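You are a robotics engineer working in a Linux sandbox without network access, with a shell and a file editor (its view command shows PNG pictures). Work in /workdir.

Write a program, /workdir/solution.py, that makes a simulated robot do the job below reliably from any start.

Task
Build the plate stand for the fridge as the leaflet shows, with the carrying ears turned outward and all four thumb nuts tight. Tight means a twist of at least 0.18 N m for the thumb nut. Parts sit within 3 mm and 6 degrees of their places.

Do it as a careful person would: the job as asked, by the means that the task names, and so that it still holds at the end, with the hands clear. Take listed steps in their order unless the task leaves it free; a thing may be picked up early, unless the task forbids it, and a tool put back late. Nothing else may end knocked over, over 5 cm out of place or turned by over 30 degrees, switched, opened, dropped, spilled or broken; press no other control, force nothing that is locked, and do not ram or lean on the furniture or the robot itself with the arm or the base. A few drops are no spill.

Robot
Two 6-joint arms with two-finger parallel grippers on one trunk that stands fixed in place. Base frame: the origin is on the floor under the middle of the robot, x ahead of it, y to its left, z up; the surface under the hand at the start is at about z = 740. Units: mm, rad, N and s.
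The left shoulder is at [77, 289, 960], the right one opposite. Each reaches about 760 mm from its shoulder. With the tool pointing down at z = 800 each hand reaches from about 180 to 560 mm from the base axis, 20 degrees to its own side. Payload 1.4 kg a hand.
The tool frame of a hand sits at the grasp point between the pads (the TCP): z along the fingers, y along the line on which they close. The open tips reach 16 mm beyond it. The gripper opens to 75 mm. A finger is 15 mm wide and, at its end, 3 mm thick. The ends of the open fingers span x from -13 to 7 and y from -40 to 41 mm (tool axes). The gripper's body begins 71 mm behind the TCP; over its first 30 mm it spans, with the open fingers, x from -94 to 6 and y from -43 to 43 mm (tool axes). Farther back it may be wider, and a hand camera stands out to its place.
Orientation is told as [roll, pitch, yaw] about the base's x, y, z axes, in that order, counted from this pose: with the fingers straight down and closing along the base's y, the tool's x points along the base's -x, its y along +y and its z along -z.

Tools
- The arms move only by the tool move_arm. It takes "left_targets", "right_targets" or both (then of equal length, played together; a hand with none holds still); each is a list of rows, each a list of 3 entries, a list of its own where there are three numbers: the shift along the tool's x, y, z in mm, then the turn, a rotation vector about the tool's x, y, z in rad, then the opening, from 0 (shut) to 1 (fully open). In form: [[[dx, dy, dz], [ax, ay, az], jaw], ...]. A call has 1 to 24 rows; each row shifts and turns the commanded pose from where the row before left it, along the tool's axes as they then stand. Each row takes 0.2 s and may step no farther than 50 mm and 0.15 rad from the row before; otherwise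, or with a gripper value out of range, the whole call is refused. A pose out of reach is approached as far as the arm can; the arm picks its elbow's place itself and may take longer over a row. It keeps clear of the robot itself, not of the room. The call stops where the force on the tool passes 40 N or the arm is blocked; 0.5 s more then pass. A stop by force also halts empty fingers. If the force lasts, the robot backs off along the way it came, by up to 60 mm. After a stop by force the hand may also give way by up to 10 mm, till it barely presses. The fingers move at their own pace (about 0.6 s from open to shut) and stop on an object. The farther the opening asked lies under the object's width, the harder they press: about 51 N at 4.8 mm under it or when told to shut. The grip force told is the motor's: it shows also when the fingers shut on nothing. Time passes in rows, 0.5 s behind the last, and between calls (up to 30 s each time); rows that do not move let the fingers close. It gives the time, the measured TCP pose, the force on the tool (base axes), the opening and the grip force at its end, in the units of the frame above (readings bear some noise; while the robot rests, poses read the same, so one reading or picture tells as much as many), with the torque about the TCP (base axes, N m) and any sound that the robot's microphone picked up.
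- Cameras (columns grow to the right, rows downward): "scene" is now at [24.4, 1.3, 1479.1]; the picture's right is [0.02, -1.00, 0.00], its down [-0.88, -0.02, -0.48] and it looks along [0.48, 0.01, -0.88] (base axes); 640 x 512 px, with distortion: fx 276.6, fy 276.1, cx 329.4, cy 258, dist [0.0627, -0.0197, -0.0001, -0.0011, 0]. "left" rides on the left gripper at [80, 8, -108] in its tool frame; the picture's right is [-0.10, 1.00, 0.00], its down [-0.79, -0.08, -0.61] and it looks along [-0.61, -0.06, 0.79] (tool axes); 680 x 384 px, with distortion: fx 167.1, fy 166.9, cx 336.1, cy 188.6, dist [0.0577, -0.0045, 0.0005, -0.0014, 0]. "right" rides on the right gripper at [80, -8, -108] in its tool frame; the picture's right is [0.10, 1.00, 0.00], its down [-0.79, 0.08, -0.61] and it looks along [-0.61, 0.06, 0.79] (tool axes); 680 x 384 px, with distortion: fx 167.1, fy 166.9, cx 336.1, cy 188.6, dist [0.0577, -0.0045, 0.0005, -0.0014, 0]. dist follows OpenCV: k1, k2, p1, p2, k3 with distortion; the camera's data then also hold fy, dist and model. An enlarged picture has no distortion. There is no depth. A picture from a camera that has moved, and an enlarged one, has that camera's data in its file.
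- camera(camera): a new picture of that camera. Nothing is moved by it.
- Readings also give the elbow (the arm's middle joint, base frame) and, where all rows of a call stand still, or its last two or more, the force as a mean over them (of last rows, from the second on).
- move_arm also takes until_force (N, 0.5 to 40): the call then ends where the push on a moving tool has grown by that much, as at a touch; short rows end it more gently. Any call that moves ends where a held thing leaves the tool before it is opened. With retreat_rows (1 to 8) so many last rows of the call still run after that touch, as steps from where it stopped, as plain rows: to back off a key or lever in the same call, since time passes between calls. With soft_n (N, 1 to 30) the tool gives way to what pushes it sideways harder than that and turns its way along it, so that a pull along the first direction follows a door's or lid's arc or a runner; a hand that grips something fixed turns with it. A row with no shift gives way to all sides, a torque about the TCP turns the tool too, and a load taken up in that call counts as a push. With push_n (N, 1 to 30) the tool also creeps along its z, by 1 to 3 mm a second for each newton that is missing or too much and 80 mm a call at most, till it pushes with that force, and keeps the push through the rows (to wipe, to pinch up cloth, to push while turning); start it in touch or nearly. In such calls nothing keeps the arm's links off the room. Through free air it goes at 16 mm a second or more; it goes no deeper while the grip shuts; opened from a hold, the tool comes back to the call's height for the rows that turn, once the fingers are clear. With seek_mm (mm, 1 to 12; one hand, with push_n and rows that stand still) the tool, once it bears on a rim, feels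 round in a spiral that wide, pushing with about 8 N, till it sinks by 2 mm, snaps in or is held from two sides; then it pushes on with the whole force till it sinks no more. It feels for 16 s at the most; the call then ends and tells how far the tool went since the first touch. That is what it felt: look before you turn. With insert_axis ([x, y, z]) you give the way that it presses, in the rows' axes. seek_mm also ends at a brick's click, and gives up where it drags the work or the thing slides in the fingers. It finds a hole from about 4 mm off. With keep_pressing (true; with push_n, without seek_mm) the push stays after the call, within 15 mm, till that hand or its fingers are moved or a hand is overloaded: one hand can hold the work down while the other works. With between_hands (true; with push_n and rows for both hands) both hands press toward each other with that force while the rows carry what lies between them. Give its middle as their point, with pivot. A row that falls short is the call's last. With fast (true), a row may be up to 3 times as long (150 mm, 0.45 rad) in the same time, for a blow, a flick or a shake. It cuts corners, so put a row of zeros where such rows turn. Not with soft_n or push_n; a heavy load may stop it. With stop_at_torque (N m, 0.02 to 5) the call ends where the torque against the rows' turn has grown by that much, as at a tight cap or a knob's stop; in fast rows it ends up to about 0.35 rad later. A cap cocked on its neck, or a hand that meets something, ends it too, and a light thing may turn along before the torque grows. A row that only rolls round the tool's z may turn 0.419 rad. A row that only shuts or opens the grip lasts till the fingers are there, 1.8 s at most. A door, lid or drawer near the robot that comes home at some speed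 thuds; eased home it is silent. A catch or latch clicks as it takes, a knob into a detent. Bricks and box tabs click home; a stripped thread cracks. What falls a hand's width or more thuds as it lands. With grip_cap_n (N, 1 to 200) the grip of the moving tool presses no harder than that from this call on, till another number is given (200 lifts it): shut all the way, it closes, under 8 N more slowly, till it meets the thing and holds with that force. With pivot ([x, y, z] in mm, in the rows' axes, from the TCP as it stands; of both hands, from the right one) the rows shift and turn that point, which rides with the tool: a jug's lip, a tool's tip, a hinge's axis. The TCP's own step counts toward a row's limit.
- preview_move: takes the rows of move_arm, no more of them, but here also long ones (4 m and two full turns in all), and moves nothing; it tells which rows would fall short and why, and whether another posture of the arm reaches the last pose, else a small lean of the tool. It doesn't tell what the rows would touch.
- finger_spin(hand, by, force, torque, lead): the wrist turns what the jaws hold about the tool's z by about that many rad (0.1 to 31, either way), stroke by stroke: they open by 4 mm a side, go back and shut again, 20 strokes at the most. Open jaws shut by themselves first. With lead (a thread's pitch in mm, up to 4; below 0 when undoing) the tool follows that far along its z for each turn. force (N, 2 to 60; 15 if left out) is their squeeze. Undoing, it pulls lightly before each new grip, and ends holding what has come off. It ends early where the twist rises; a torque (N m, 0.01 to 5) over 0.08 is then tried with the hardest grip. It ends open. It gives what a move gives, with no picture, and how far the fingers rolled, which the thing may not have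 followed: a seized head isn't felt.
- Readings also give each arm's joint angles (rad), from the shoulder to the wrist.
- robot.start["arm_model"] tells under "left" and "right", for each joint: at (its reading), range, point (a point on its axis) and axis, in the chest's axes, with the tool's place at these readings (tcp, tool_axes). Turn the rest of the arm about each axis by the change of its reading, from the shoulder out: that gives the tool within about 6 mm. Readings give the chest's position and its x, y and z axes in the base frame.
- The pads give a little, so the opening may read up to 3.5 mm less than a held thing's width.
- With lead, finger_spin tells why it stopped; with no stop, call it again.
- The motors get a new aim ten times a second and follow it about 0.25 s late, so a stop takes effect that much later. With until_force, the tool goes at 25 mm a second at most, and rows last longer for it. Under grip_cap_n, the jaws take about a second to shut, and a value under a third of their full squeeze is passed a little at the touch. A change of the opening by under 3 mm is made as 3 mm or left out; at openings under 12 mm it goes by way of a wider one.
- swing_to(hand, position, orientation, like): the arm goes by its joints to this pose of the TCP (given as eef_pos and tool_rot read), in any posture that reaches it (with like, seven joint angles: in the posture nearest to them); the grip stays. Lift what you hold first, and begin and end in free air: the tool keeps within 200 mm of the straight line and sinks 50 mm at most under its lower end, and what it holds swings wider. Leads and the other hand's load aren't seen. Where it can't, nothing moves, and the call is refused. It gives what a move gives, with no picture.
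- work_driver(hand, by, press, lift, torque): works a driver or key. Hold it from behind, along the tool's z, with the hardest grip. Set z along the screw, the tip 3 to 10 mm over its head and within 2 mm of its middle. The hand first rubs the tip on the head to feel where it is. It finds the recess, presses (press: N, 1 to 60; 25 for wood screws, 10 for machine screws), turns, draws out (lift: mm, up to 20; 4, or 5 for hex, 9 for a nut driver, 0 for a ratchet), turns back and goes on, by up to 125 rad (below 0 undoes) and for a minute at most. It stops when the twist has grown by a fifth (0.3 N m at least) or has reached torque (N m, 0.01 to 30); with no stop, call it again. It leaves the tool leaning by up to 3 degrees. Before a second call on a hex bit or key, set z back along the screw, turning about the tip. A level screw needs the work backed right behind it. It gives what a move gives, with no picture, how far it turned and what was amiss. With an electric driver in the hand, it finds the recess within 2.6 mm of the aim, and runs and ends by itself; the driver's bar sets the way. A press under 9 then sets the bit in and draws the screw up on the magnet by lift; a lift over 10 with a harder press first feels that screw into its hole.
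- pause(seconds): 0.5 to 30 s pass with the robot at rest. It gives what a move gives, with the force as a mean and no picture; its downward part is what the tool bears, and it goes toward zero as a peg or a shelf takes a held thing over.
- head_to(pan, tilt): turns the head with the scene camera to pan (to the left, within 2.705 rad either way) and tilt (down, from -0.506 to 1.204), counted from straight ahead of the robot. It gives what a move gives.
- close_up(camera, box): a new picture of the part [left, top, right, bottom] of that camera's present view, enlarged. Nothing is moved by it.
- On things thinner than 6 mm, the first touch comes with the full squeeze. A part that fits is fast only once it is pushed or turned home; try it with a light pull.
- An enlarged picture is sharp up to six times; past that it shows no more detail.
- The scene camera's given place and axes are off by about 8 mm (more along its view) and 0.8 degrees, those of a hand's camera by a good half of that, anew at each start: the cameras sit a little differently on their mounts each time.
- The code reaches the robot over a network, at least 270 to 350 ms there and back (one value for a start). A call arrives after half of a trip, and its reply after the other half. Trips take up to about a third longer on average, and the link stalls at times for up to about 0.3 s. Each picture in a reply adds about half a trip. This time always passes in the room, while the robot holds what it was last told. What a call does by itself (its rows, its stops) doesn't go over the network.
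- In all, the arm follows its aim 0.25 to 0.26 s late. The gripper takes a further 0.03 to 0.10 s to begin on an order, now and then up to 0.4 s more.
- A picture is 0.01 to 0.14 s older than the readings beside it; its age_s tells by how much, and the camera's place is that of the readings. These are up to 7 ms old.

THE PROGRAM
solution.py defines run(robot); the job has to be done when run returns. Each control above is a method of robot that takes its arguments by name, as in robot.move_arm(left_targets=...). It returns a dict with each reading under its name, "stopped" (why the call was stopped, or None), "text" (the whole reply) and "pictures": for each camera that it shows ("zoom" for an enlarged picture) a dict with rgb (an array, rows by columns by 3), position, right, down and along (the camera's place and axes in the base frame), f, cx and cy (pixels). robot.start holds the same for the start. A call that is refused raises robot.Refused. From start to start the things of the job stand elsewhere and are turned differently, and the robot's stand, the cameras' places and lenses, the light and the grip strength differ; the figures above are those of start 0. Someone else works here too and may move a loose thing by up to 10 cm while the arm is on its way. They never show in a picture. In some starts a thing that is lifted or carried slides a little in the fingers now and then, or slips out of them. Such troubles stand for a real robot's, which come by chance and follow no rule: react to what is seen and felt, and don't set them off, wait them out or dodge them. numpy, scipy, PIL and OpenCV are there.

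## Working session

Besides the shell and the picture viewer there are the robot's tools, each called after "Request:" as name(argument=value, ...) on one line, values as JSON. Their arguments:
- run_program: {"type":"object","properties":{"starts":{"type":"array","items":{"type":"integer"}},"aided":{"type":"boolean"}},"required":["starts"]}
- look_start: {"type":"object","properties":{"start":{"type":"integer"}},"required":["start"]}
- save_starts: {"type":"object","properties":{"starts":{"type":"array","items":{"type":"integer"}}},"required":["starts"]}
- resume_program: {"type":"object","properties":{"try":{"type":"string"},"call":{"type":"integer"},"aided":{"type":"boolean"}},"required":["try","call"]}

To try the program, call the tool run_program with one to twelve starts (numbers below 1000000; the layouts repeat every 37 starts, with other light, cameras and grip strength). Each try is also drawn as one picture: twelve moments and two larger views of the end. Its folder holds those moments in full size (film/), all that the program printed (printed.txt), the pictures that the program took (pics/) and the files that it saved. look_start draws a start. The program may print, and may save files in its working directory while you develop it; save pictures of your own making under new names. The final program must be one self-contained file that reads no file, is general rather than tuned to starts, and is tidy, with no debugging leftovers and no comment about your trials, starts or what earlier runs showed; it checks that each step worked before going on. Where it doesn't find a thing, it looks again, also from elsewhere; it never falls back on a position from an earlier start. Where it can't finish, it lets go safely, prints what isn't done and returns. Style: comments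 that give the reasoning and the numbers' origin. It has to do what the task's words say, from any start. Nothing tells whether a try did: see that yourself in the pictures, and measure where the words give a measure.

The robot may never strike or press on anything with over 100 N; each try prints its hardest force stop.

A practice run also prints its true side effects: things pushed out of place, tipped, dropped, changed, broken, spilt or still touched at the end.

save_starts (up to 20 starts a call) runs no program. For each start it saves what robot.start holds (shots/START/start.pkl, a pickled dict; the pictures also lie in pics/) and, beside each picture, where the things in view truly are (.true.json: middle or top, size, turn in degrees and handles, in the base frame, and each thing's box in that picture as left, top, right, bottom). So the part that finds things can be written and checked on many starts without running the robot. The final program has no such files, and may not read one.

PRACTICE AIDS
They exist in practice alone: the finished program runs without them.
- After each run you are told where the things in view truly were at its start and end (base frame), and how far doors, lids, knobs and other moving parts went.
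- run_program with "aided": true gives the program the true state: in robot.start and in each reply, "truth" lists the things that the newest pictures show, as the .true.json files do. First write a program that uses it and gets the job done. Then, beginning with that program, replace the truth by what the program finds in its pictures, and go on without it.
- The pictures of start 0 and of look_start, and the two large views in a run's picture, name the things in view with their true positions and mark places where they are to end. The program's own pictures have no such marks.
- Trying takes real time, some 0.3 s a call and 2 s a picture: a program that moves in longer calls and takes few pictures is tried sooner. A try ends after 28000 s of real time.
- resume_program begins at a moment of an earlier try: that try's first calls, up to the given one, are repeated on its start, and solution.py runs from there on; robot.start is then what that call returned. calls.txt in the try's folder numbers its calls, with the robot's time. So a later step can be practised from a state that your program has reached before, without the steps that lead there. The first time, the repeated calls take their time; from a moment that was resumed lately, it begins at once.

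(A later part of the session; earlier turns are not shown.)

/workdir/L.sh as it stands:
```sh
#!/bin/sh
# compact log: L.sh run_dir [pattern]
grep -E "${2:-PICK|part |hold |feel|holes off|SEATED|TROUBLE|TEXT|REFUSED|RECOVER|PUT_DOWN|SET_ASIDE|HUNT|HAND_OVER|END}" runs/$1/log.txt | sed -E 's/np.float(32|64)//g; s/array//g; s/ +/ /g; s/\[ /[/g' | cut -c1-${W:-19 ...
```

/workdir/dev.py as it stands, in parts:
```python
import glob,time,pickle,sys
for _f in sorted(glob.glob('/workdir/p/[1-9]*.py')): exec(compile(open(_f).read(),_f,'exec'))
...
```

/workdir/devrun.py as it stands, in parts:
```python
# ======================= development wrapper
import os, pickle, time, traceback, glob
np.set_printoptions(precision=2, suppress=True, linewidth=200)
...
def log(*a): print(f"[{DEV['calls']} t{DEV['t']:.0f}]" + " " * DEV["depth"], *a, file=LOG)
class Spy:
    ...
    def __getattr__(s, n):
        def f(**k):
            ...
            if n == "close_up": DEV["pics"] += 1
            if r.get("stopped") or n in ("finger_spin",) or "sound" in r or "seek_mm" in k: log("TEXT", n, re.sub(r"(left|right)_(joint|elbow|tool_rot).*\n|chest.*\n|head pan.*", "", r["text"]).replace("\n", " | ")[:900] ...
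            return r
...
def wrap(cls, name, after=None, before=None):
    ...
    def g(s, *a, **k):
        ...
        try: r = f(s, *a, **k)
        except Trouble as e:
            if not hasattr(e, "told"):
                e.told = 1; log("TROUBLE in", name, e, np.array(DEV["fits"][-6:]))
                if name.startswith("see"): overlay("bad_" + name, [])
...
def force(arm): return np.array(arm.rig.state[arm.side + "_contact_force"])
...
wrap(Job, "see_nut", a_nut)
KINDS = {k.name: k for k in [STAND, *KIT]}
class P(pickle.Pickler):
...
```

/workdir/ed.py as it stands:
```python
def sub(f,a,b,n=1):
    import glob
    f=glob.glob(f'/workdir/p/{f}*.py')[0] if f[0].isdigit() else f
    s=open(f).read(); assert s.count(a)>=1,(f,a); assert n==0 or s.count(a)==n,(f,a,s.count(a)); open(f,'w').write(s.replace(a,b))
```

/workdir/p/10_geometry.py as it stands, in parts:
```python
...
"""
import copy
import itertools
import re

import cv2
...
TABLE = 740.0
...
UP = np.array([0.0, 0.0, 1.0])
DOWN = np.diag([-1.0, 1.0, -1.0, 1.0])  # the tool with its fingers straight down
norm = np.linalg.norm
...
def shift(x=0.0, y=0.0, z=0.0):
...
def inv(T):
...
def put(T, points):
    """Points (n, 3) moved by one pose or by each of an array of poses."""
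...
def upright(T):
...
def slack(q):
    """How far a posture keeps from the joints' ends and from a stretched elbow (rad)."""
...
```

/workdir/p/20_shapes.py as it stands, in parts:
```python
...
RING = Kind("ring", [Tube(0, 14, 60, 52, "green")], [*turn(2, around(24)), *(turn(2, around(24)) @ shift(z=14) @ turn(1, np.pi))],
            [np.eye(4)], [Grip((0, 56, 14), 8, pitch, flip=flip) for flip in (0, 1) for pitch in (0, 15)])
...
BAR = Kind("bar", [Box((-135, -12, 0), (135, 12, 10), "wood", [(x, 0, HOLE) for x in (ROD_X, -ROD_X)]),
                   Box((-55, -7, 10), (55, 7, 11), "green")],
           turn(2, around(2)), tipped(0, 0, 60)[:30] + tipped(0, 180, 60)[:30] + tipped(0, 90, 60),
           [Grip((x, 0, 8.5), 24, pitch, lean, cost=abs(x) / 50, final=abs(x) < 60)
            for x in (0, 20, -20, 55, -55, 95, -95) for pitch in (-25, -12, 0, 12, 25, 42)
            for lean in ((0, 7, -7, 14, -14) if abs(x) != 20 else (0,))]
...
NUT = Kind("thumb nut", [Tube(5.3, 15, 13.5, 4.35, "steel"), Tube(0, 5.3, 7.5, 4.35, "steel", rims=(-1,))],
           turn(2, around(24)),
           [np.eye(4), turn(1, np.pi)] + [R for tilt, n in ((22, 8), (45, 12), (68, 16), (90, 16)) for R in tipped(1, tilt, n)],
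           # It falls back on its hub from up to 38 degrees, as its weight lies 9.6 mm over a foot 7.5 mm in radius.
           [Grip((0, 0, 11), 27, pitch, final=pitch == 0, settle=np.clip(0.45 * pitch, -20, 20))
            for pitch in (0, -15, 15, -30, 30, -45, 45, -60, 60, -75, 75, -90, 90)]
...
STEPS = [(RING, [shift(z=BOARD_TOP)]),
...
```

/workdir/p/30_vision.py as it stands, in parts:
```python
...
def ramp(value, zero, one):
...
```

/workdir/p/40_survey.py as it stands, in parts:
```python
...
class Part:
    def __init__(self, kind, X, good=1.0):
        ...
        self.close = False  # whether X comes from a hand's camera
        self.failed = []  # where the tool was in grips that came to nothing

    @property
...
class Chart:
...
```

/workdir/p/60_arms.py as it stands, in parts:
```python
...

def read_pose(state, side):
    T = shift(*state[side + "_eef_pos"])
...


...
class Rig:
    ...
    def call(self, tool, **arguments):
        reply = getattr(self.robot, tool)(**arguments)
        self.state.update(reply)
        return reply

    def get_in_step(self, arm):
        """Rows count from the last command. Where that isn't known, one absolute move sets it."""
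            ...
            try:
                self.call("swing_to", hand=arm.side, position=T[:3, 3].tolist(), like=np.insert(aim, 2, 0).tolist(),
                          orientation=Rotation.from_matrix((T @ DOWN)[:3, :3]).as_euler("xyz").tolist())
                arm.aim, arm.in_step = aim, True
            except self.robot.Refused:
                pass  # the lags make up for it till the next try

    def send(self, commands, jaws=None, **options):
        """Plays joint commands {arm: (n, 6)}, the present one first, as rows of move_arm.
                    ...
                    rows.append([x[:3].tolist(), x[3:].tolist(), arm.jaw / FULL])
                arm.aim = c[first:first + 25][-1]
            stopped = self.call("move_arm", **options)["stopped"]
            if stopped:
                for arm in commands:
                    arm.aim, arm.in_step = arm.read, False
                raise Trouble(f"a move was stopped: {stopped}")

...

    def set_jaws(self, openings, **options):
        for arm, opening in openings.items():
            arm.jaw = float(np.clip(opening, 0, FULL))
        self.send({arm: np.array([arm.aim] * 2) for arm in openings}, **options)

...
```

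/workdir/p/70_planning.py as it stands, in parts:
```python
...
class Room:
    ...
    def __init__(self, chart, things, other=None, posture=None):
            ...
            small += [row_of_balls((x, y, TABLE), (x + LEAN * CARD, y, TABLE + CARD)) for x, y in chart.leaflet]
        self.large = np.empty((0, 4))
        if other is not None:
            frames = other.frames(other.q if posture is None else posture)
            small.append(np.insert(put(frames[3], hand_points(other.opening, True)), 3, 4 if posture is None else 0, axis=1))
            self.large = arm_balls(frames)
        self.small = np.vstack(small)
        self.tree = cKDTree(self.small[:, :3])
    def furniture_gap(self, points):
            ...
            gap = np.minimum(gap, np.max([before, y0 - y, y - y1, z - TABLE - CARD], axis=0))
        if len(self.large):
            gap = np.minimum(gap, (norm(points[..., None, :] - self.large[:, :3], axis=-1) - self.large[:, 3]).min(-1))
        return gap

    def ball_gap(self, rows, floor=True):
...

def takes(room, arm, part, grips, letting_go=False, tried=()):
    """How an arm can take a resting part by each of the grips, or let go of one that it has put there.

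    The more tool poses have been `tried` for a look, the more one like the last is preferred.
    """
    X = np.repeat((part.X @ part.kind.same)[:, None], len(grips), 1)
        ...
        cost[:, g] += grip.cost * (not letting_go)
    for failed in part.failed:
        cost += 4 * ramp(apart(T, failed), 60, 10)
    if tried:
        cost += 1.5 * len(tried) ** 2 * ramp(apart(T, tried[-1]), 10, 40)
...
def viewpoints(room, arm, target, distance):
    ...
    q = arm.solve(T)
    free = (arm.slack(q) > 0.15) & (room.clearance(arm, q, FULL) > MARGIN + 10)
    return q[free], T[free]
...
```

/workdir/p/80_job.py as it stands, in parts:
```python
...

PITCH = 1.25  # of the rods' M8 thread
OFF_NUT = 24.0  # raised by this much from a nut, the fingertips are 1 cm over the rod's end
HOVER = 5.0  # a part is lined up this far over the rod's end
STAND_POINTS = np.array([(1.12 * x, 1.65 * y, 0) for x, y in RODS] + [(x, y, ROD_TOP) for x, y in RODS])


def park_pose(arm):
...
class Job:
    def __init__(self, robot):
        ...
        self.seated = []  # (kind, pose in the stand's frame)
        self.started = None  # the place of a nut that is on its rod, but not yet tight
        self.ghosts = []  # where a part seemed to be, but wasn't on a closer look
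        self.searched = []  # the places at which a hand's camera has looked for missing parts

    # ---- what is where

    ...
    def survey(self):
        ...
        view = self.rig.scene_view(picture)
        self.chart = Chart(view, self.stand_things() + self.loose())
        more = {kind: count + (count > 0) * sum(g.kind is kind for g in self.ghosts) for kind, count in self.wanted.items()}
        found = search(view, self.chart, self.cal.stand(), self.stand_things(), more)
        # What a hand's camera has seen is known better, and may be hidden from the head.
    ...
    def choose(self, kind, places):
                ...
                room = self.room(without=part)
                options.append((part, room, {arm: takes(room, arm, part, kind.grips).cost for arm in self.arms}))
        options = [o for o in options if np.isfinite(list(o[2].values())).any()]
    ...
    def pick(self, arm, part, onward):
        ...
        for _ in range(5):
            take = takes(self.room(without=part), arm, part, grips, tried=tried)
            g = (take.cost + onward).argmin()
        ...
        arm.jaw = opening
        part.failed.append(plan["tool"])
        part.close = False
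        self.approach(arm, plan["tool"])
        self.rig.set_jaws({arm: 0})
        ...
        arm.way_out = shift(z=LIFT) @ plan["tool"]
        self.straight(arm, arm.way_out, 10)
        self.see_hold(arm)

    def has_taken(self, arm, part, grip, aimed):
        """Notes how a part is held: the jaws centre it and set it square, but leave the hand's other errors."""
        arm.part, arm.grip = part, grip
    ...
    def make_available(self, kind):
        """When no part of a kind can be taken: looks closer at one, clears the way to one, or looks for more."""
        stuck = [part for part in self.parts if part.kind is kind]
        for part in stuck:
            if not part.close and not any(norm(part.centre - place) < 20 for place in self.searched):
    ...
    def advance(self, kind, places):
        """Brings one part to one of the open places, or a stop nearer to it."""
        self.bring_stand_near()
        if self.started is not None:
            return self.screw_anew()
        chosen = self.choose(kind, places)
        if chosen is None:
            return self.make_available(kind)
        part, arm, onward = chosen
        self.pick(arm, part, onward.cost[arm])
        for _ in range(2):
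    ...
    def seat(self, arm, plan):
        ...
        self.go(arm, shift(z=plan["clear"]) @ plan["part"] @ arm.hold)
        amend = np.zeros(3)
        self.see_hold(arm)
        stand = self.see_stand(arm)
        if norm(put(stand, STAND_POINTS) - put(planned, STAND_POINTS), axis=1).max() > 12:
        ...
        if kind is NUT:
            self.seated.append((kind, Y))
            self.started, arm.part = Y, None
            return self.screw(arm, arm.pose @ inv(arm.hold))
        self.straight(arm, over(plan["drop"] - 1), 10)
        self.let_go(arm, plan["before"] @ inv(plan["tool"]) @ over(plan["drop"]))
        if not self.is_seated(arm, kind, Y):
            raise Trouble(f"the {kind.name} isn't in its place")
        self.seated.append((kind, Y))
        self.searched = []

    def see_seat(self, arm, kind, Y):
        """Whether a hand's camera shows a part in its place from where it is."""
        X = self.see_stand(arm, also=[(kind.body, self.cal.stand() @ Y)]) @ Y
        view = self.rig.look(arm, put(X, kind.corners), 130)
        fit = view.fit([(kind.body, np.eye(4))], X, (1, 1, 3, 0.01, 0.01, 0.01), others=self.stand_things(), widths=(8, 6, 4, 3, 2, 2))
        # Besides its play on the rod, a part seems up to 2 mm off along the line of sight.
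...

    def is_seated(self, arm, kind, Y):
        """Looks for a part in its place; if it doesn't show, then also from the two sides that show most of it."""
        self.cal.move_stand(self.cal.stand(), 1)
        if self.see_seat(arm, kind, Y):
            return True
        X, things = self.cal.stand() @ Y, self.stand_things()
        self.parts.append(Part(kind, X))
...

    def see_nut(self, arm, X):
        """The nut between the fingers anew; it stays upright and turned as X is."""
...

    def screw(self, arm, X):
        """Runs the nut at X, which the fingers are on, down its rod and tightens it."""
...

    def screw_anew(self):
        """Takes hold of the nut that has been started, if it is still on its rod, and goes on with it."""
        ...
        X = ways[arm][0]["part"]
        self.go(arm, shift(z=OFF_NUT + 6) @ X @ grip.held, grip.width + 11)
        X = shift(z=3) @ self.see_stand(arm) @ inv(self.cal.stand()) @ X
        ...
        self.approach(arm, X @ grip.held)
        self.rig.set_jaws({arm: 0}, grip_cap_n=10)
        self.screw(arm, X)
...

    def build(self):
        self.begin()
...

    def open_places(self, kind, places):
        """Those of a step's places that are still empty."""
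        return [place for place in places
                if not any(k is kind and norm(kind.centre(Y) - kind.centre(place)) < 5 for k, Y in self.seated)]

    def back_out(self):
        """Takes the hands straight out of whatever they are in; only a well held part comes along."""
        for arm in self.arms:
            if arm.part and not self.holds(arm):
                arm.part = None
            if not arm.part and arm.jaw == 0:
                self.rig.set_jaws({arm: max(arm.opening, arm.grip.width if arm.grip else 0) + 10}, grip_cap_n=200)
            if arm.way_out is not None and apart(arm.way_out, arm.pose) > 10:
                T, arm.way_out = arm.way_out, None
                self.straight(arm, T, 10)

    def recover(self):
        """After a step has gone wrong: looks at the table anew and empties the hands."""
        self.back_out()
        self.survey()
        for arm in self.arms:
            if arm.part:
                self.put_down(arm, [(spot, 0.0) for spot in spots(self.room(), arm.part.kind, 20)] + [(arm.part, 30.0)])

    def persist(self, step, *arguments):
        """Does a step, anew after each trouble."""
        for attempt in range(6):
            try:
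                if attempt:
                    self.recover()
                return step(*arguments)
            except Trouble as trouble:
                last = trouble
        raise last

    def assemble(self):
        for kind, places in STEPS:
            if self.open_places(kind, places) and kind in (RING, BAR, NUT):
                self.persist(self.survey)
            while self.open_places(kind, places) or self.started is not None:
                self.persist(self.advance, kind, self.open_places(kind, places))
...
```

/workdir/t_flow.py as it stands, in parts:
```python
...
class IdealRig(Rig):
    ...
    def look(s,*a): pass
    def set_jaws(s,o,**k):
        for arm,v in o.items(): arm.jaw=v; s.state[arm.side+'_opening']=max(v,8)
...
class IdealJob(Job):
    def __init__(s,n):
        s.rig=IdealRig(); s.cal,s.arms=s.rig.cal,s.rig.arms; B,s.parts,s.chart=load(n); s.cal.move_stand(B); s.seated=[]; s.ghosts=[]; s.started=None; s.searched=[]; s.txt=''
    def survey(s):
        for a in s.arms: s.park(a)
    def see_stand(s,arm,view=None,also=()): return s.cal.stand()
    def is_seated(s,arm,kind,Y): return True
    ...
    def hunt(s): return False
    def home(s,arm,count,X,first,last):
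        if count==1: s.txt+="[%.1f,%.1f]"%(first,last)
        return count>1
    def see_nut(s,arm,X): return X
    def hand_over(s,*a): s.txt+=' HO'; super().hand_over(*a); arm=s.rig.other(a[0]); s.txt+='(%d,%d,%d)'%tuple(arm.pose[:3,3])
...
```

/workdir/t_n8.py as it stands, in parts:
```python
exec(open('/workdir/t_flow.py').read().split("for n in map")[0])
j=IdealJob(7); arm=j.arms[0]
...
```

```bash
cd /workdir && for r in 7 3; do echo == $r; W=130 ./L.sh 016_start$r "PICK|PUT_DOWN|TROUBLE|TEXT|feel|END|stand .*local" | awk '/STROKE/{s=1} s||!/local/' | sed -E 's/TEXT //; s/grip [0-9.]+ //; s/lag6//'; done; grep -h STRAYED runs/016_*/log.txt | cut -c1-700 | sed -E 's/ +/ /g'
```

```text
== 7
[33 t116] STRAYED right [3.26 25.79 -23.01 -1.16 6.91 6.87] [0.3 0.55 1.3 0.64 1.55 -0.01] time: 115.5 | left_eef_pos: [379.2
[52 t148] PICK right thumb nut [266.68 -383.48 753.57]
[61 t228] PUT_DOWN
[67 t245] PICK right thumb nut [540. -180. 747.5]
[80 t272] feel 1.2 off [0.18 0.03 2.87] F [0.5 0.8 2.2]
[84 t277] STROKE 0 nut [-121.65 44.41 184.92] -0.3 2.7 tq 0.03 F [1.4 1.8 0.3]  0.008 yaw -2.697 25.7
[86 t285] STROKE 1 nut [-121.71 44.37 184.47] -0.3 2.7 tq 0.01 F [0.1 0.4 1.9]  0.009 yaw -2.699 26.4
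[88 t293] STROKE 2 nut [-122.55 44.44 183.46] -0.3 2.7 tq 0.01 F [1.4 2.5 2.6]  0.008 yaw -2.696 26.4
[90 t301] STROKE 3 nut [-122.95 44.4 182.62] -0.3 2.7 tq 0.05 F [1.5 2. 1.4]  0.008 yaw -2.694 25.7
[92 t309] STROKE 4 nut [-122.67 44.37 182.19] -0.3 2.7 tq 0.00 F [0.4 2.3 1.4]  0.007 yaw -2.694 26.4
[94 t317] STROKE 5 nut [-122.69 44.35 181.73] -0.3 2.7 tq 0.01 F [2. 2. 1.5]  0.007 yaw -2.696 26.4
[96 t325] STROKE 6 nut [-122.88 44.47 180.92] -0.3 2.7 tq 0.09 F [1.7 2.6 2. ]  0.011 yaw -2.692 25.7
[98 t333] STROKE 7 nut [-122.84 44.58 180.31] -0.3 2.7 tq 0.04 F [0.1 3.3 1.4]  0.007 yaw -2.696 26.0
[100 t341] STROKE 8 nut [-122.91 44.65 179.68] -0.3 2.7 tq 0.07 F [0.7 3.3 2.4]  0.009 yaw -2.692 26.4
[102 t349] STROKE 9 nut [-122.86 44.27 179.21] -0.3 2.7 tq 0.06 F [1.6 1.4 0.4]  0.007 yaw -2.692 25.7
[104 t357] STROKE 10 nut [-122.75 44.17 178.63] -0.3 2.7 tq 0.05 F [1. 1.1 1.4]  0.013 yaw -2.685 26.4
[106 t365] STROKE 11 nut [-122.35 44.37 178.15] -0.3 2.7 tq 0.01 F [-0.6 0.5 1.3]  0.009 yaw -2.689 26.4
[108 t373] STROKE 12 nut [-122.04 44.61 177.74] -0.3 2.7 tq 0.09 F [2. 1.3 1.5]  0.018 yaw -2.687 26.4
[109 t373] stand right [0.78 0.79 0.79] local [-1.15 0.32 -1.47 0.04 -0.02 -0.05] 
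[112 t384] FREE tq 0.01 F [-1.1 -0.3 -0.9]  0.010 yaw -0.594 38.4
[113 t386] SHUT tq 0.07 F [-2. 0. -0.5]  0.002 yaw -0.601 25.7
[114 t388] TIGHT 0 a 0.64 tq 0.23 F [-2.3 -1.5 -0.1]  0.024 yaw -0.617 25.7
[115 t389] TIGHT 1 a 0.68 tq 0.22 F [0.6 -0.3 0.2]  0.033 yaw -0.647 25.7
[116 t391] TIGHT 2 a 0.72 tq 0.23 F [-1.1 -1.6 0.5]  0.039 yaw -0.681 25.7
[117 t393] TIGHT 3 a 0.76 tq 0.23 F [-2.8 -2.6 -0.4]  0.031 yaw -0.729 25.7
[118 t393] stand right [0.74 0.74 0.73] local [0.01 -0.23 -0.06 -0.01 -0.03 -0.2 ] 
[119 t396] TIGHT 4 a 0.80 tq 0.20 F [-2.2 -1.1 -0.2]  0.032 yaw -0.769 25.7
[120 t398] TIGHT 5 a 0.84 tq 0.27 F [-2.9 -0.7 0.1]  0.032 yaw -0.810 25.7
[121 t400] TIGHT 6 a 0.88 tq 0.20 F [-2.1 -1.3 0.3]  0.028 yaw -0.853 25.7
[122 t402] TIGHT 7 a 0.92 tq 0.21 F [-2.6 -0.9 -0.2]  0.028 yaw -0.893 25.7
[123 t402] stand right [0.75 0.73 0.75] local [-0.09 -0.17 0.28 -0.03 -0.02 -0.11] 
[124 t404] TIGHT 8 a 0.96 tq 0.14 F [-2.2 0. 0.3]  0.023 yaw -0.937 25.4
[125 t406] TIGHT 9 a 1.00 tq 0.11 F [-2.5 -0.1 -0.9]  0.022 yaw -0.977 25.4
[126 t408] TIGHT 10 a 1.04 tq 0.23 F [-3.1 0.6 -0.1]  0.032 yaw -1.008 25.1
[127 t410] TIGHT 11 a 1.08 tq 0.26 F [-1.8 0. 0.2]  0.038 yaw -1.040 25.1
[128 t410] stand right [0.76 0.75 0.75] local [-1.25 0.79 -0.23 0.08 0.13 -0.08] 
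[129 t413] TIGHT 12 a 1.12 tq 0.44 F [-1.3 0. -0.3]  0.051 yaw -1.065 25.1
[130 t415] TIGHT 13 a 1.16 tq 0.52 F [-2.5 -0.9 0. ]  0.058 yaw -1.096 25.1
[131 t417] TIGHT 14 a 1.20 tq 0.57 F [-1.7 1.1 0.4]  0.068 yaw -1.126 25.4
[132 t419] TIGHT 15 a 1.24 tq 0.48 F [-0.5 0.2 -0.2]  0.063 yaw -1.174 25.4
[133 t419] stand right [0.77 0.78 0.78] local [-0.95 0.29 0. 0.1 0.03 -0.13] 
[134 t419] stand right [0.78 0.8 0.79] local [-0.61 0.3 -0. 0.07 0.01 -0.04] 
[134 t419] END cpu 122 49 pics
== 3
[49 t127] PICK right thumb nut [455.93 -447.71 747.68]
[63 t186] feel 1.2 off [-0.31 1.07 3.15] F [1.2 1. 4.3]
[67 t190] STROKE 0 nut [-121.58 45.13 184.75] -0.4 2.6 tq 0.05 F [3.5 1.3 0.3]  0.016 yaw -2.600 25.5
[69 t198] STROKE 1 nut [-121.9 45.03 184.18] -0.4 2.6 tq 0.02 F [0.9 1.8 0. ]  0.015 yaw -2.591 26.0
[71 t206] STROKE 2 nut [-121.68 45.32 183.92] -0.4 2.6 tq 0.05 F [2.1 0.7 0.7]  0.011 yaw -2.600 26.3
[73 t214] STROKE 3 nut [-122.37 45.12 183.39] -0.4 2.6 tq 0.04 F [0.8 1.2 2.3]  0.008 yaw -2.601 25.7
[75 t222] STROKE 4 nut [-122.68 45.15 182.39] -0.4 2.6 tq 0.04 F [2.2 5.7 1.4]  0.018 yaw -2.591 26.0
[77 t229] STROKE 5 nut [-122.61 45.16 182.24] -0.4 2.6 tq 0.02 F [1.1 2.7 0.7]  0.011 yaw -2.594 26.5
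[79 t237] STROKE 6 nut [-122.27 44.99 181.56] -0.4 2.6 tq 0.01 F [1.2 2. 1.4]  0.014 yaw -2.593 25.7
[81 t244] STROKE 7 nut [-122.44 45.49 180.68] -0.4 2.6 tq 0.05 F [0.1 3.2 -0.1]  0.006 yaw -2.598 26.0
[83 t252] STROKE 8 nut [-122.61 45.19 180.18] -0.4 2.6 tq 0.06 F [0.9 2. 0. ]  0.009 yaw -2.596 26.3
[85 t260] STROKE 9 nut [-122.61 45.22 179.35] -0.4 2.6 tq -0.02 F [1.4 2.7 1.5]  0.008 yaw -2.598 25.7
[87 t267] STROKE 10 nut [-122.71 45.48 178.62] -0.4 2.6 tq 0.03 F [0.3 1.3 1.3]  0.011 yaw -2.596 26.0
[89 t275] STROKE 11 nut [-122.36 45.75 178.66] -0.4 2.6 tq 0.03 F [1.3 1.4 0.7]  0.008 yaw -2.597 26.3
[91 t283] STROKE 12 nut [-121.9 45.87 177.77] -0.4 2.6 tq 0.15 F [0.8 2.5 0.2]  0.012 yaw -2.593 26.3
[92 t283] stand right [0.81 0.84 0.82] local [-0.74 0.67 -1.03 0.12 -0.1 -0.14] 
[95 t294] FREE tq 0.01 F [-1.7 -1.1 -0.4]  0.012 yaw -0.497 38.2
[96 t295] SHUT tq 0.11 F [-0.8 -1.8 1.7]  0.007 yaw -0.503 25.5
[97 t299] move_arm time: 299.1 | left_eef_pos: [330.0, 400.0, 1163.5] | left_contact_force: [-0.2, 0.0, -0.1] | left_wrist_to
[97 t299] STOPAT 0.15 tq 0.00 F [0.3 0.1 0.9]  0.000 yaw -0.661 25.5
[98 t299] stand right [0.86 0.88 0.89] local [-0.52 0.51 -0.49 0.06 0.05 0. ] 
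[99 t301] move_arm time: 301.4 | left_eef_pos: [329.9, 400.0, 1163.6] | left_contact_force: [-1.3, 0.0, -0.1] | left_wrist_to
[99 t301] STOPAT 0.25 tq -0.01 F [-0.4 0.2 1.9]  0.000 yaw -0.662 25.5
[100 t301] stand right [0.86 0.88 0.87] local [-0.31 0.76 -0.32 0.1 0.02 -0.02] 
[101 t304] move_arm time: 304.1 | left_eef_pos: [329.9, 400.0, 1163.6] | left_contact_force: [0.6, 0.2, 0.0] | left_wrist_tor
[101 t304] STOPAT 0.25 tq 0.00 F [-1.1 1.2 1.6]  0.000 yaw -0.674 25.5
[102 t304] stand right [0.89 0.9 0.9 ] local [-0.3 0.42 -0.19 0.06 0.02 -0.05] 
[103 t307] TIGHT 0 a 0.71 tq 0.27 F [-0.7 -1.3 -0.2]  0.041 yaw -0.679 25.5
[104 t308] TIGHT 1 a 0.75 tq 0.44 F [-1.9 -1. -0.6]  0.054 yaw -0.701 25.5
[105 t310] TIGHT 2 a 0.79 tq 0.42 F [-2.7 -0.8 -0.7]  0.054 yaw -0.743 25.7
[106 t312] TIGHT 3 a 0.83 tq 0.44 F [-2.8 -0.3 -0.4]  0.038 yaw -0.799 25.7
[107 t312] stand right [0.84 0.86 0.86] local [-0.86 0.32 -0.23 0.03 0.08 -0.26] 
[108 t315] TIGHT 4 a 0.87 tq 0.35 F [-2.3 -1. 0.4]  0.040 yaw -0.835 25.7
[109 t316] TIGHT 5 a 0.91 tq 0.24 F [-2.3 -0.9 0.8]  0.034 yaw -0.885 25.7
[110 t318] TIGHT 6 a 0.95 tq 0.18 F [-2.8 -0.7 -0.8]  0.023 yaw -0.934 25.5
[111 t320] TIGHT 7 a 0.99 tq 0.12 F [-0.8 0.3 -0.5]  0.013 yaw -0.985 25.5
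[112 t320] stand right [0.72 0.72 0.7 ] local [-0.35 -0.28 0.35 -0.04 -0.01 -0.21] 
[113 t322] TIGHT 8 a 1.03 tq 0.15 F [-0.3 -0.5 -2.4]  0.018 yaw -1.020 25.2
[114 t324] TIGHT 9 a 1.07 tq 0.23 F [0.1 0.9 -1.1]  0.027 yaw -1.050 25.2
[115 t326] TIGHT 10 a 1.11 tq 0.31 F [-1.4 0.4 -1.8]  0.031 yaw -1.084 25.2
[116 t328] TIGHT 11 a 1.15 tq 0.47 F [-1.4 1. -1.7]  0.045 yaw -1.107 25.2
[117 t328] stand right [0.71 0.73 0.73] local [-0.86 1.25 0.19 0.06 0.1 -0.44] 
[118 t330] TIGHT 12 a 1.19 tq 0.53 F [-0.7 1.7 -1.6]  0.052 yaw -1.138 25.2
[119 t332] TIGHT 13 a 1.23 tq 0.58 F [0.9 2.7 0.1]  0.058 yaw -1.170 25.2
[120 t334] TIGHT 14 a 1.27 tq 0.49 F [0. 2.9 0.6]  0.053 yaw -1.219 25.5
[121 t336] TIGHT 15 a 1.31 tq 0.46 F [0. 2.6 0.3]  0.045 yaw -1.267 25.7
[122 t336] stand right [0.73 0.75 0.72] local [-0.35 1.35 0.25 0.04 0.05 -0.48] 
[123 t336] stand right [0.74 0.75 0.73] local [-0.26 1.17 0.22 0. 0.03 -0.34] 
[123 t336] END cpu 73 48 pics
[11 t41] TEXT STRAYED left [ -52.31 -121.29 110.9 -51.61 -51.98 58.17] [ 0.26 -1.1 2.65 0.79 1.2 0.43] time: 40.9 | left_eef_pos: [197.0, 184.4, 963.4] | left_contact_force: [0.3, -0.8, 2.7] | left hand out of reach, approached as far as the arm can: row 9 (row 9: the arm would meet the robot's body; short by 3.0 mm and 0.017 rad) | right_eef_pos: [328.7, -400.1, 1168.6] | right_contact_force: [1.0, 1.2, 0.6] | left joints allow a turn about the tool's z of: [0.0, -1.571] | 
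[15 t47] TEXT STRAYED left [ 4.28 0.88 27.23 -46.13 34.85 74.8 ] [ 1.58 -0.15 2.22 1.11 2.4 1.52] time: 47.3 | left_eef_pos: [151.1, 86.6, 937.4] | left_contact_force: [1.3, 1.4, -1.3] | right_eef_pos: [328.6, -400.2, 1168.6] | right_contact_force: [0.8, -0.6, 0.8] | left joints allow a turn about the tool's z of: [1.396, -0.349] | 
[64 t205] TEXT STRAYED right [ -4.15 -23.75 11.96 -10. -7.43 -6.44] [-0.06 0.67 1.58 0.95 1.55 -1.61] time: 204.8 | left_eef_pos: [329.5, 398.8, 1193.6] | left_contact_force: [-0.3, -0.3, -0.2] | right_eef_pos: [456.9, -363.8, 818.2] | right_contact_force: [0.1, 0.9, -0.4] | right joints allow a turn about the tool's z of: [3.84, -0.349] | 
[33 t116] TEXT STRAYED right [ 3.26 25.79 -23.01 -1.16 6.91 6.87] [ 0.3 0.55 1.3 0.64 1.55 -0.01] time: 115.5 | left_eef_pos: [379.2, 5.8, 895.8] | left_contact_force: [-0.9, 0.7, 2.9] | right_eef_pos: [556.8, -143.7, 955.0] | right_contact_force: [-1.4, -1.1, -1.1] | right joints allow a turn about the tool's z of: [2.094, -2.094] | 
```

View /workdir/runs/016_start11/film.png

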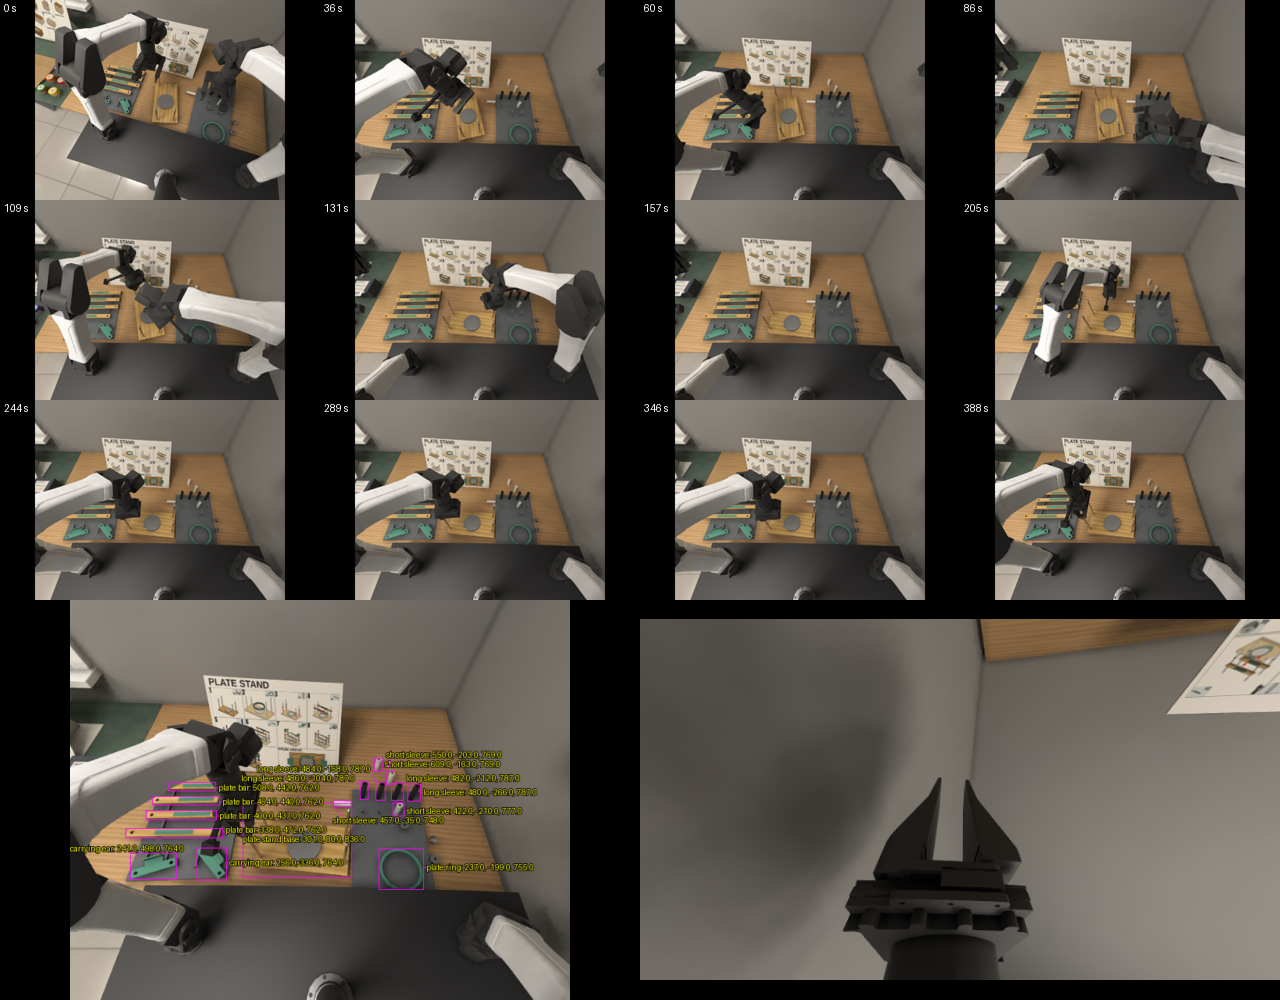

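```bash
cd /workdir && grep -hoE "grip [0-9.]+ 2[45]" runs/016*/log.txt | sort | uniq -c | sort -k3 -n | tail -3; grep -hiE "sound|heard|thud|crack" runs/*/log.txt | cut -c1-300 | head -5; ls runs/016_start11; W=170 ./L.sh 016_start11 "PICK|part |hold |holes off|PUT_DOWN|travel" | head -50
```

```text
      2 grip 59.3 25
      1 grip 59.4 25
      2 grip 59.5 25
calls.txt
film
film.png
frames.pkl
log.txt
ov
pics
printed.txt
solution.py
st
[9 t36] travel left [270.36 137.14 1020.61] off [-0.36 0.06 0.29]
[13 t43] travel left [192.45 186.86 947.75] off [2.08 0.21 13.95]
[17 t50] travel left [157.06 82.06 938.75] off [0.81 0.06 -0.44]
[20 t63] travel left [299.73 267.29 938.75] off [-0.76 -0.09 -3.07]
[22 t69] travel left [330. 400. 1170.] off [-1.01 0.39 2.1 ]
[23 t73] travel right [264.37 -13. 987.2 ] off [0.63 -0.6 -2.3 ]
[25 t78] travel right [201.73 94.24 987.96] off [0.39 0.84 2.75]
[27 t82] travel right [343.32 -27.3 993.49] off [1.08 0.15 -2.84]
[29 t86] travel right [257.78 -58.1 939.61] off [-0.49 0.28 1.5 ]
[31 t94] travel right [330. -400. 1170.] off [-2.37 -2.47 2.45]
[32 t99] travel left [443.62 206.18 956.54] off [0.67 -1.65 0.82]
[37 t109] travel right [221.58 17.5 956.54] off [-0.96 0.57 -0.02]
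[46 t131] travel left [330. 400. 1170.] off [-0.63 1.44 -0.47]
[48 t139] travel right [330. -400. 1170.] off [-0.65 -0.53 -0.4 ]
[54 t139] PICK left thumb nut [388.21 -161.76 760.05]
[56 t184] travel left [339.69 -143.59 817.54] off [-3.43 -1.66 1.08]
[57 t184] part thumb nut [385.54 -164.59 758.29] moved [-2.67 -2.83 -1.77] tilt 1 0.94 
[58 t190] travel left [382.25 -161.17 834.48] off [-0.9 -3.49 2.58]
[59 t190] part thumb nut [386.4 -164.44 757.54] moved [0.86 0.15 -0.75] tilt 2 1.00 
[64 t198] hold left 25.5 good 0.91 n 158 vs grip [0.27 -0.14 1.5 -0.01 0.08 0.01] 
[64 t198] PUT_DOWN
[65 t205] travel left [457.61 99.86 784.47] off [-0.03 1.39 -1.13]
[66 t205] hold left 25.5 good 0.95 n 156 vs grip [0.3 -0.17 1.43 -0.11 0.07 0.06] 
[70 t214] PICK left thumb nut [460. 100. 747.5]
[71 t216] travel left [460. 100. 825.] off [1.46 -0.23 0.9 ]
[72 t216] part thumb nut [455.69 101.5 747.12] moved [-4.31 1.5 -0.38] tilt 1 0.91 
[77 t224] hold left 25.5 good 0.98 n 134 vs grip [2.34 -0.1 2.93 0.38 1.24 0.01] 
[78 t230] travel left [265.03 202.66 971.07] off [1.3 0.98 -0.99]
[79 t230] hold left 25.5 good 0.90 n 134 vs grip [2.29 -0.13 3.05 0.22 1.04 0.01] 
[80 t230] holes off [0.12 -2.61] z [213.08] tilt 0.4 
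[82 t234] holes off [0.74 0.73] z [195.33] tilt 0.2 
[84 t239] hold left 25.5 good 0.94 n 134 vs grip [1.83 -0.11 4.02 -0.23 -0.66 0.01] 
[85 t239] holes off [-0.14 0.04] z [185.22] tilt 1.8 
```

```bash
cd /workdir && rm -rf p_bak2 && cp -r p p_bak2 && cat > e1.py <<'EOF'
exec(open('ed.py').read())
s=open('p/80_job.py').read()
a=s.index("    def screw(self, arm, X):"); b=s.index("    def screw_anew(self):")
s=s[:a]+'''    def turn_nut(self, arm, X, at, start, end, squeeze):
        """Goes back from an angle to the start with open jaws, grips the nut at X, and turns it clockwise to the end."""
        path, jaws = [], []
        if start != at:
            back = rolling(arm, X, at, start, 0.42)
            path, jaws = [arm.q, *back, back[-1], back[-1]], [NUT_OPEN] * (len(back) + 2)
        # Leading it down by half a millimetre more for each rad makes the thread catch.
        forth = rolling(arm, X, start, end, 0.33, (PITCH / (2 * np.pi) + 0.5) * (end - start))
        self.rig.follow({arm: np.vstack([*path, forth])}, jaws=jaws + [0], fast=True, grip_cap_n=squeeze)

    def tighten(self, arm, X, at, start):
        """Turns on with the full grip in small steps; tells the greatest twist, and the angle reached.

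        On a tight nut the pads slip at 0.1 to 0.6 N m, by where they are on its twelve flats,
        so the steps go on for a good flat. Each adds 0.15 N m at most.
        """
        most = 0.0
        for _ in range(13):
            self.turn_nut(arm, X, at, start, start + 0.05, 200)
            at = start = start + 0.05
            most = max(most, arm.torque - TWIST_DOUBT)
            if most > 1.5 * TIGHT:
                break
        return most, at

    def screw(self, arm, X):
        """Runs the nut at X, which the fingers are on, down its rod and tightens it."""
        X = upright(X)
        arm.way_out = shift(z=OFF_NUT) @ X @ NUT.grips[0].held
        (first, last), at, start = stroke(arm, X), 0.0, 0.0
        for _ in range(6):
            while self.to_turn > 0:
                # So light a grip just slips when the nut gets home.
                self.turn_nut(arm, X, at, start, last, 10)
                self.to_turn -= last - start
                X, at, start = self.see_nut(arm, X), last, first
            most, at = self.tighten(arm, X, at, max(first, (first + last) / 2 - 0.35))
            height = (inv(self.see_stand(arm) @ self.started) @ X)[2, 3]
            if most > TIGHT:
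                break
            self.to_turn, start = max(4.0, (height - 2) * 2 * np.pi / PITCH), first
        self.rig.set_jaws({arm: NUT_OPEN})
        arm.way_out = shift(z=OFF_NUT) @ arm.pose
        self.straight(arm, arm.way_out, 12)
        # The camera tells a nut's height to 2.5 mm.
        if most < TIGHT or height > 4:
            raise Trouble("a nut doesn't get tight on its ear")
        self.started, self.searched = None, []

'''+s[b:]
a=s.index("    def build(self):")
s=s[:a]+'''    def open_places(self, kind, places):
        """Those of a step's places that are still empty."""
        return [place for place in places
                if not any(k is kind and norm(kind.centre(Y) - kind.centre(place)) < 5 for k, Y in self.seated)]

    def back_out(self):
        """Takes the hands straight out of whatever they are in; only a well held part comes along."""
        for arm in self.arms:
            if arm.part and not self.holds(arm):
                arm.part = None
            if not arm.part and arm.jaw == 0:
                self.rig.set_jaws({arm: max(arm.opening, arm.grip.width if arm.grip else 0) + 10})
            if arm.way_out is not None and apart(arm.way_out, arm.pose) > 10:
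                T, arm.way_out = arm.way_out, None
                self.straight(arm, T, 10)

    def recover(self):
        """After a step has gone wrong: looks at the table anew and empties the hands."""
        self.back_out()
        self.survey()
        for arm in self.arms:
            if arm.part:
                self.lined_up = None
                self.put_down(arm, [(spot, 0.0) for spot in spots(self.room(), arm.part.kind, 20)] + [(arm.part, 30.0)])
        if self.lined_up:
            # A part that has slipped out over its rod may have slid into its place.
            (arm, kind, Y), self.lined_up = self.lined_up, None
            if kind is NUT or self.is_seated(arm, kind, Y, look_here=False):
                self.has_seated(kind, Y)
                self.survey()

    def persist(self, step, *arguments):
        """Does a step, anew after each setback."""
        for attempt in range(6):
            try:
                if attempt:
                    self.recover()
                return step(*arguments)
            except SETBACKS as setback:
                last = setback
        raise last

    def assemble(self):
        for kind, places in STEPS:
            if self.open_places(kind, places) and kind in (RING, BAR, NUT):
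                self.persist(self.survey)
            # Enough for each part to need two stops, a search and its way cleared.
            for _ in range(8 * len(places) + 20):
                if not self.open_places(kind, places) and self.started is None:
                    break
                self.persist(self.advance, kind, places)
            else:
                raise Trouble(f"the {kind.name} gets no nearer to its place")

    def build(self):
        try:
            self.persist(self.begin)
            self.persist(self.survey)
            for arm in self.arms:
                self.persist(self.calibrate, arm)
            self.assemble()
            self.persist(self.survey)
        except SETBACKS as setback:
            self.give_up(setback)
        else:
            print("The plate stand is built, and its four thumb nuts are tight.")

    def give_up(self, setback):
        """Puts down what is held, takes the hands away, and tells what is left to do."""
        self.lined_up = None
        for step in (self.recover, self.back_out, *(functools.partial(self.park, arm) for arm in self.arms)):
            with contextlib.suppress(*SETBACKS):
                step()
        left = [f"{len(self.open_places(*step))} x {step[0].name}" for step in STEPS if self.open_places(*step)]
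        print(f"Not finished, as {setback}. Still to fit: {', '.join(left) or 'nothing'}.",
              "One nut isn't tight." * (self.started is not None))


def run(robot):
    Job(robot).build()
'''
open('p/80_job.py','w').write(s)
sub('10', "import copy\nimport itertools\nimport re\n", "import contextlib\nimport copy\nimport functools\nimport itertools\n")
sub('80', '''PITCH = 1.25  # of the rods' M8 thread
''', '''PITCH = 1.25  # of the rods' M8 thread
RUN_DOWN = 38.5  # from the thread's start, a nut needs six turns to get to its ear (rad)
TIGHT = 0.18  # as the task asks (N m)
TWIST_DOUBT = 0.1  # by how much friction and noise can make a twist read too high
NUT_OPEN = 38.0  # the jaws' opening between strokes
''')
sub('80', '''        self.started = None  # the place of a nut that is on its rod, but not yet tight
''', '''        self.lined_up = None  # (arm, kind, place) while a part is over its rods
        self.started, self.to_turn = None, 0.0  # the place of a nut that isn't tight yet, and how far it has to go
        self.failed = []  # where a tool was in grips that came to nothing
''')
sub('80', '''        self.searched = []  # the places at which a hand's camera has looked for missing parts
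''', '''        self.searched = []  # the places at which a hand's camera has looked for missing parts
        self.surveyed = False  # whether nothing has been taken away since the head camera's last look
''')
sub('80', '''        self.chart = Chart(view, self.stand_things() + self.loose())

    def keep''', '''        self.chart, self.surveyed = Chart(view, self.stand_things() + self.loose()), True

    def keep''')
sub('80', '''        stuck = [part for part in self.parts if part.kind is kind]
''', '''        if not self.surveyed:
            return self.survey()
        stuck = [part for part in self.parts if part.kind is kind]
''')
sub('80', "{arm: takes(room, arm, part, kind.grips).cost for arm in self.arms}", "{arm: takes(room, arm, part, kind.grips, failed=self.failed).cost for arm in self.arms}")
sub('80', "grips, tried=tried)", "grips, failed=self.failed, tried=tried)")
sub('80', '''        part.failed.append(plan["tool"])
        part.close = False
''', '''        self.failed.append(plan["tool"])
        part.close = self.surveyed = False
''')
sub('80', '''        self.straight(arm, arm.way_out, 10)
        self.see_hold(arm)

    def has_taken''', '''        self.straight(arm, arm.way_out, 10)
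        self.see_hold(arm)
        self.failed.pop()

    def has_taken''')
sub('40', '''        self.failed = []  # where the tool was in grips that came to nothing
''', '')
sub('70', "letting_go=False, tried=()):", "letting_go=False, failed=(), tried=()):")
sub('70', '''    The more tool poses have been `tried` for a look, the more one like the last is preferred.
''', '''    Tool poses like those that have `failed` are avoided. The more have been `tried` for a
    look, the more one like the last is preferred.
''')
sub('70', '''    for failed in part.failed:
        cost += 4 * ramp(apart(T, failed), 60, 10)
''', '''    for pose in failed:
        cost += 4 * ramp(apart(T, pose), 60, 10)
''')
sub('80', '''        self.bring_stand_near()
        if self.started is not None:
            return self.screw_anew()
        chosen''', '''        if self.started is not None:
            return self.screw_anew()
        places = self.open_places(kind, places)
        if not places:
            return None
        self.bring_stand_near()
        chosen''')
sub('80', '''        amend = np.zeros(3)
        self.see_hold(arm)
''', '''        self.lined_up, amend = (arm, kind, Y), np.zeros(3)
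        self.see_hold(arm)
''')
sub('80', '''            self.seated.append((kind, Y))
            self.started, arm.part = Y, None
''', '''            self.has_seated(kind, Y)
            arm.part = None
''')
sub('80', '''        if not self.is_seated(arm, kind, Y):
            raise Trouble(f"the {kind.name} isn't in its place")
        self.seated.append((kind, Y))
        self.searched = []
''', '''        if not self.is_seated(arm, kind, Y):
            raise Trouble(f"the {kind.name} isn't in its place")
        self.has_seated(kind, Y)

    def has_seated(self, kind, Y):
        self.seated.append((kind, Y))
        self.lined_up, self.searched = None, []
        if kind is NUT:
            self.started, self.to_turn = Y, RUN_DOWN
''')
sub('80', "    def is_seated(self, arm, kind, Y):", "    def is_seated(self, arm, kind, Y, look_here=True):")
sub('80', "        if self.see_seat(arm, kind, Y):\n            return True\n        X, things", "        if look_here and self.see_seat(arm, kind, Y):\n            return True\n        X, things")
sub('80', "@ X @ grip.held, grip.width + 11)", "@ X @ grip.held, NUT_OPEN)")
sub('80', "self.rig.set_jaws({arm: 0}, grip_cap_n=10)", "self.rig.set_jaws({arm: 0}, 10)")
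sub('60', '''    def set_jaws(self, openings, **options):''', '''    def set_jaws(self, openings, squeeze=200):''')
sub('60', "for arm in openings}, **options)", "for arm in openings}, grip_cap_n=squeeze)")
sub('60', '''def read_pose(''', '''# A picture that shows too little can also make a fit fail in its arithmetic.
SETBACKS = (Trouble, ValueError, IndexError, cv2.error)


def read_pose(''')
sub('60', '''        reply = getattr(self.robot, tool)(**arguments)
''', '''        try:
            reply = getattr(self.robot, tool)(**arguments)
        except self.robot.Refused as refusal:
            raise Trouble(f"a call was refused: {refusal}") from refusal
''')
sub('60', '''            try:
                self.call("swing_to", hand=arm.side, position=T[:3, 3].tolist(), like=np.insert(aim, 2, 0).tolist(),
                          orientation=Rotation.from_matrix((T @ DOWN)[:3, :3]).as_euler("xyz").tolist())
                arm.aim, arm.in_step = aim, True
            except self.robot.Refused:
                pass  # the lags make up for it till the next try
''', '''            # If it is refused, the learnt lags make up for the difference till the next try.
            with contextlib.suppress(Trouble):
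                self.call("swing_to", hand=arm.side, position=T[:3, 3].tolist(), like=np.insert(aim, 2, 0).tolist(),
                          orientation=Rotation.from_matrix((T @ DOWN)[:3, :3]).as_euler("xyz").tolist())
                arm.aim, arm.in_step = aim, True
''')
sub('60', '''                arm.aim = c[first:first + 25][-1]
            stopped = self.call("move_arm", **options)["stopped"]
            if stopped:
                for arm in commands:
                    arm.aim, arm.in_step = arm.read, False
                raise''', '''            stopped = self.call("move_arm", **options)["stopped"]
            for arm, c in commands.items():
                arm.aim, arm.in_step = (arm.read, False) if stopped else (c[first:first + 25][-1], arm.in_step)
            if stopped:
                raise''')
sub('70', '''        self.large = np.empty((0, 4))
''', '''        # The head's mast and the shoulders, with room for the distance that the robot keeps from itself.
        self.large = np.array([(0, 0, z, 70) for z in range(920, 1400, 70)] + [(60, y, 950, 70) for y in (300, -300)])
''')
sub('70', "            self.large = arm_balls(frames)\n", "            self.large = np.vstack([self.large, arm_balls(frames)])\n")
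sub('70', '''        if len(self.large):
            gap = np.minimum(gap, (norm(points[..., None, :] - self.large[:, :3], axis=-1) - self.large[:, 3]).min(-1))
        return gap
''', '''        return np.minimum(gap, (norm(points[..., None, :] - self.large[:, :3], axis=-1) - self.large[:, 3]).min(-1))
''')
sub('70', "    free = (arm.slack(q) > 0.15) & (room", "    free = (arm.slack(q) > 0.15) & (T[:, 0, 3] > 205) & (room")
d=open('devrun.py').read()
d=d.replace("import os, pickle,","import os, re, pickle,")
d=d.replace('''        except Trouble as e:
            if not hasattr(e, "told"):
                e.told = 1; log(''','''        except SETBACKS as e:
            if not hasattr(e, "told"):
                if not isinstance(e, Trouble): log("TROUBLE ARITH", traceback.format_exc())
                e.told = 1; log(''')
d=d.replace('''KINDS = {k.name''','''wrap(Job, "tighten", lambda s, r, arm, X, *a: log("TEXT TIGHTEN most %.2f at %.2f" % r, put(inv(s.cal.stand()), X[:3, 3])))
wrap(Job, "turn_nut", lambda s, r, arm, X, at, start, end, sq: log("turn %.2f-%.2f" % (start, end), sq, "z %.1f" % (X[2, 3] - TABLE), "tq %.2f" % arm.torque, force(arm), arm.opening))
wrap(Job, "give_up", None, lambda s, e: log("TROUBLE GIVE UP", e))
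for n in ("survey", "choose", "make_available", "bring_stand_near", "screw_anew", "begin"): wrap(Job, n)
KINDS = {k.name''')
d=d.replace('''or "sound" in r or''','''or re.search("sound|hear|thud|crack|click", r.get("text", "")) or''')
open('devrun.py','w').write(d)
t=open('dev.py').read().replace("import glob,time,pickle,sys","import glob,time,pickle,sys,re"); open('dev.py','w').write(t)
t=open('t_flow.py').read()
a=t.index("    def home("); b=t.index("    def see_nut")
t=t[:a]+'''    def tighten(s,arm,X,at,start): s.txt+="[%.1f]"%start; return 1,at
'''+t[b:]
t=t.replace("def see_nut(s,arm,X): return X","def see_nut(s,arm,X): return s.cal.stand()@shift(*s.started[:3,3])@inv(shift(*put(inv(s.cal.stand()),X[:3,3])))@inv(s.cal.stand())@X")
t=t.replace("s.started=None;","s.started=None; s.failed=[]; s.surveyed=True;").replace("        for a in s.arms: s.park(a)\n","        s.surveyed=True\n        for a in s.arms: s.park(a)\n").replace("def set_jaws(s,o,**k)","def set_jaws(s,o,*a)")
open('t_flow.py','w').write(t)
EOF
python3 e1.py; export OMP_NUM_THREADS=1; (timeout 560 python3 t_flow.py 7 16 > tmp/f1.txt 2>&1 & timeout 560 python3 t_flow.py 19 18 > tmp/f2.txt 2>&1; wait); cat tmp/f1.txt tmp/f2.txt | cut -c1-900
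```

```text
7 t209 rows5397  vp30 vp39 riR0 shR25v12 shR25v12 shR40v48 look loR27>(500,0,740) shR50v36 baL25x55 baL41x0>(520,-120,740) baR11x-20 loL27 loR14 loR28 loR25 baL25x0 baL25lx0 eaL14 eaL28>(520,0,740) eaR28 thR0[1.2] thR0[1.2] thR45>(400,-300,748) thR0[1.0] thR59>(316,-93,915) thR0>(260,120,740) thL0[1.2]
16 t191 rows4889  vp30 vp27 riR0 shR25v12 shR27v60 shR15v72 shR60v12 baL11x19 baL11x19 loR15 loR14 loR28 loR39 baL11x0 baL11x0 eaL19 eaL27 thR0[1.1] thR0[1.2] thR14>(480,0,740) thL0[1.2] thR45>(480,0,740) thL0[1.2]
19 t180 rows5245  vp23 vp27 riL14 shR25v12 shL25v12 shL24v12 shR25v12 baL0x0 baL0x0 loR14 loR14 loR49 loL27 baL0x0 baL11x0 eaL15 eaL19>(480,60,740) eaR27 thR29>(280,-180,748) thR0[1.2] thL0[0.9] thR44>(280,-120,748) thL0[1.1] thR29>(280,-120,748) thR0[1.0]
18 t188 rows4336  vp37 vp29 riR14 shR25v12 shR25v12 shR60v12 !!no short sleeve can be found and taken [] baL0x0 baL11x20 loR15 loR15 loR39 loL40 baL11x0 baL11x0 eaL14 eaL19>(520,100,740) eaL14 thR0[1.2] thR14>(480,0,740) thL0[0.8] thR0[1.1] look !!no thumb nut can be found and taken [(([608., -65., 752.]), 53)]
```

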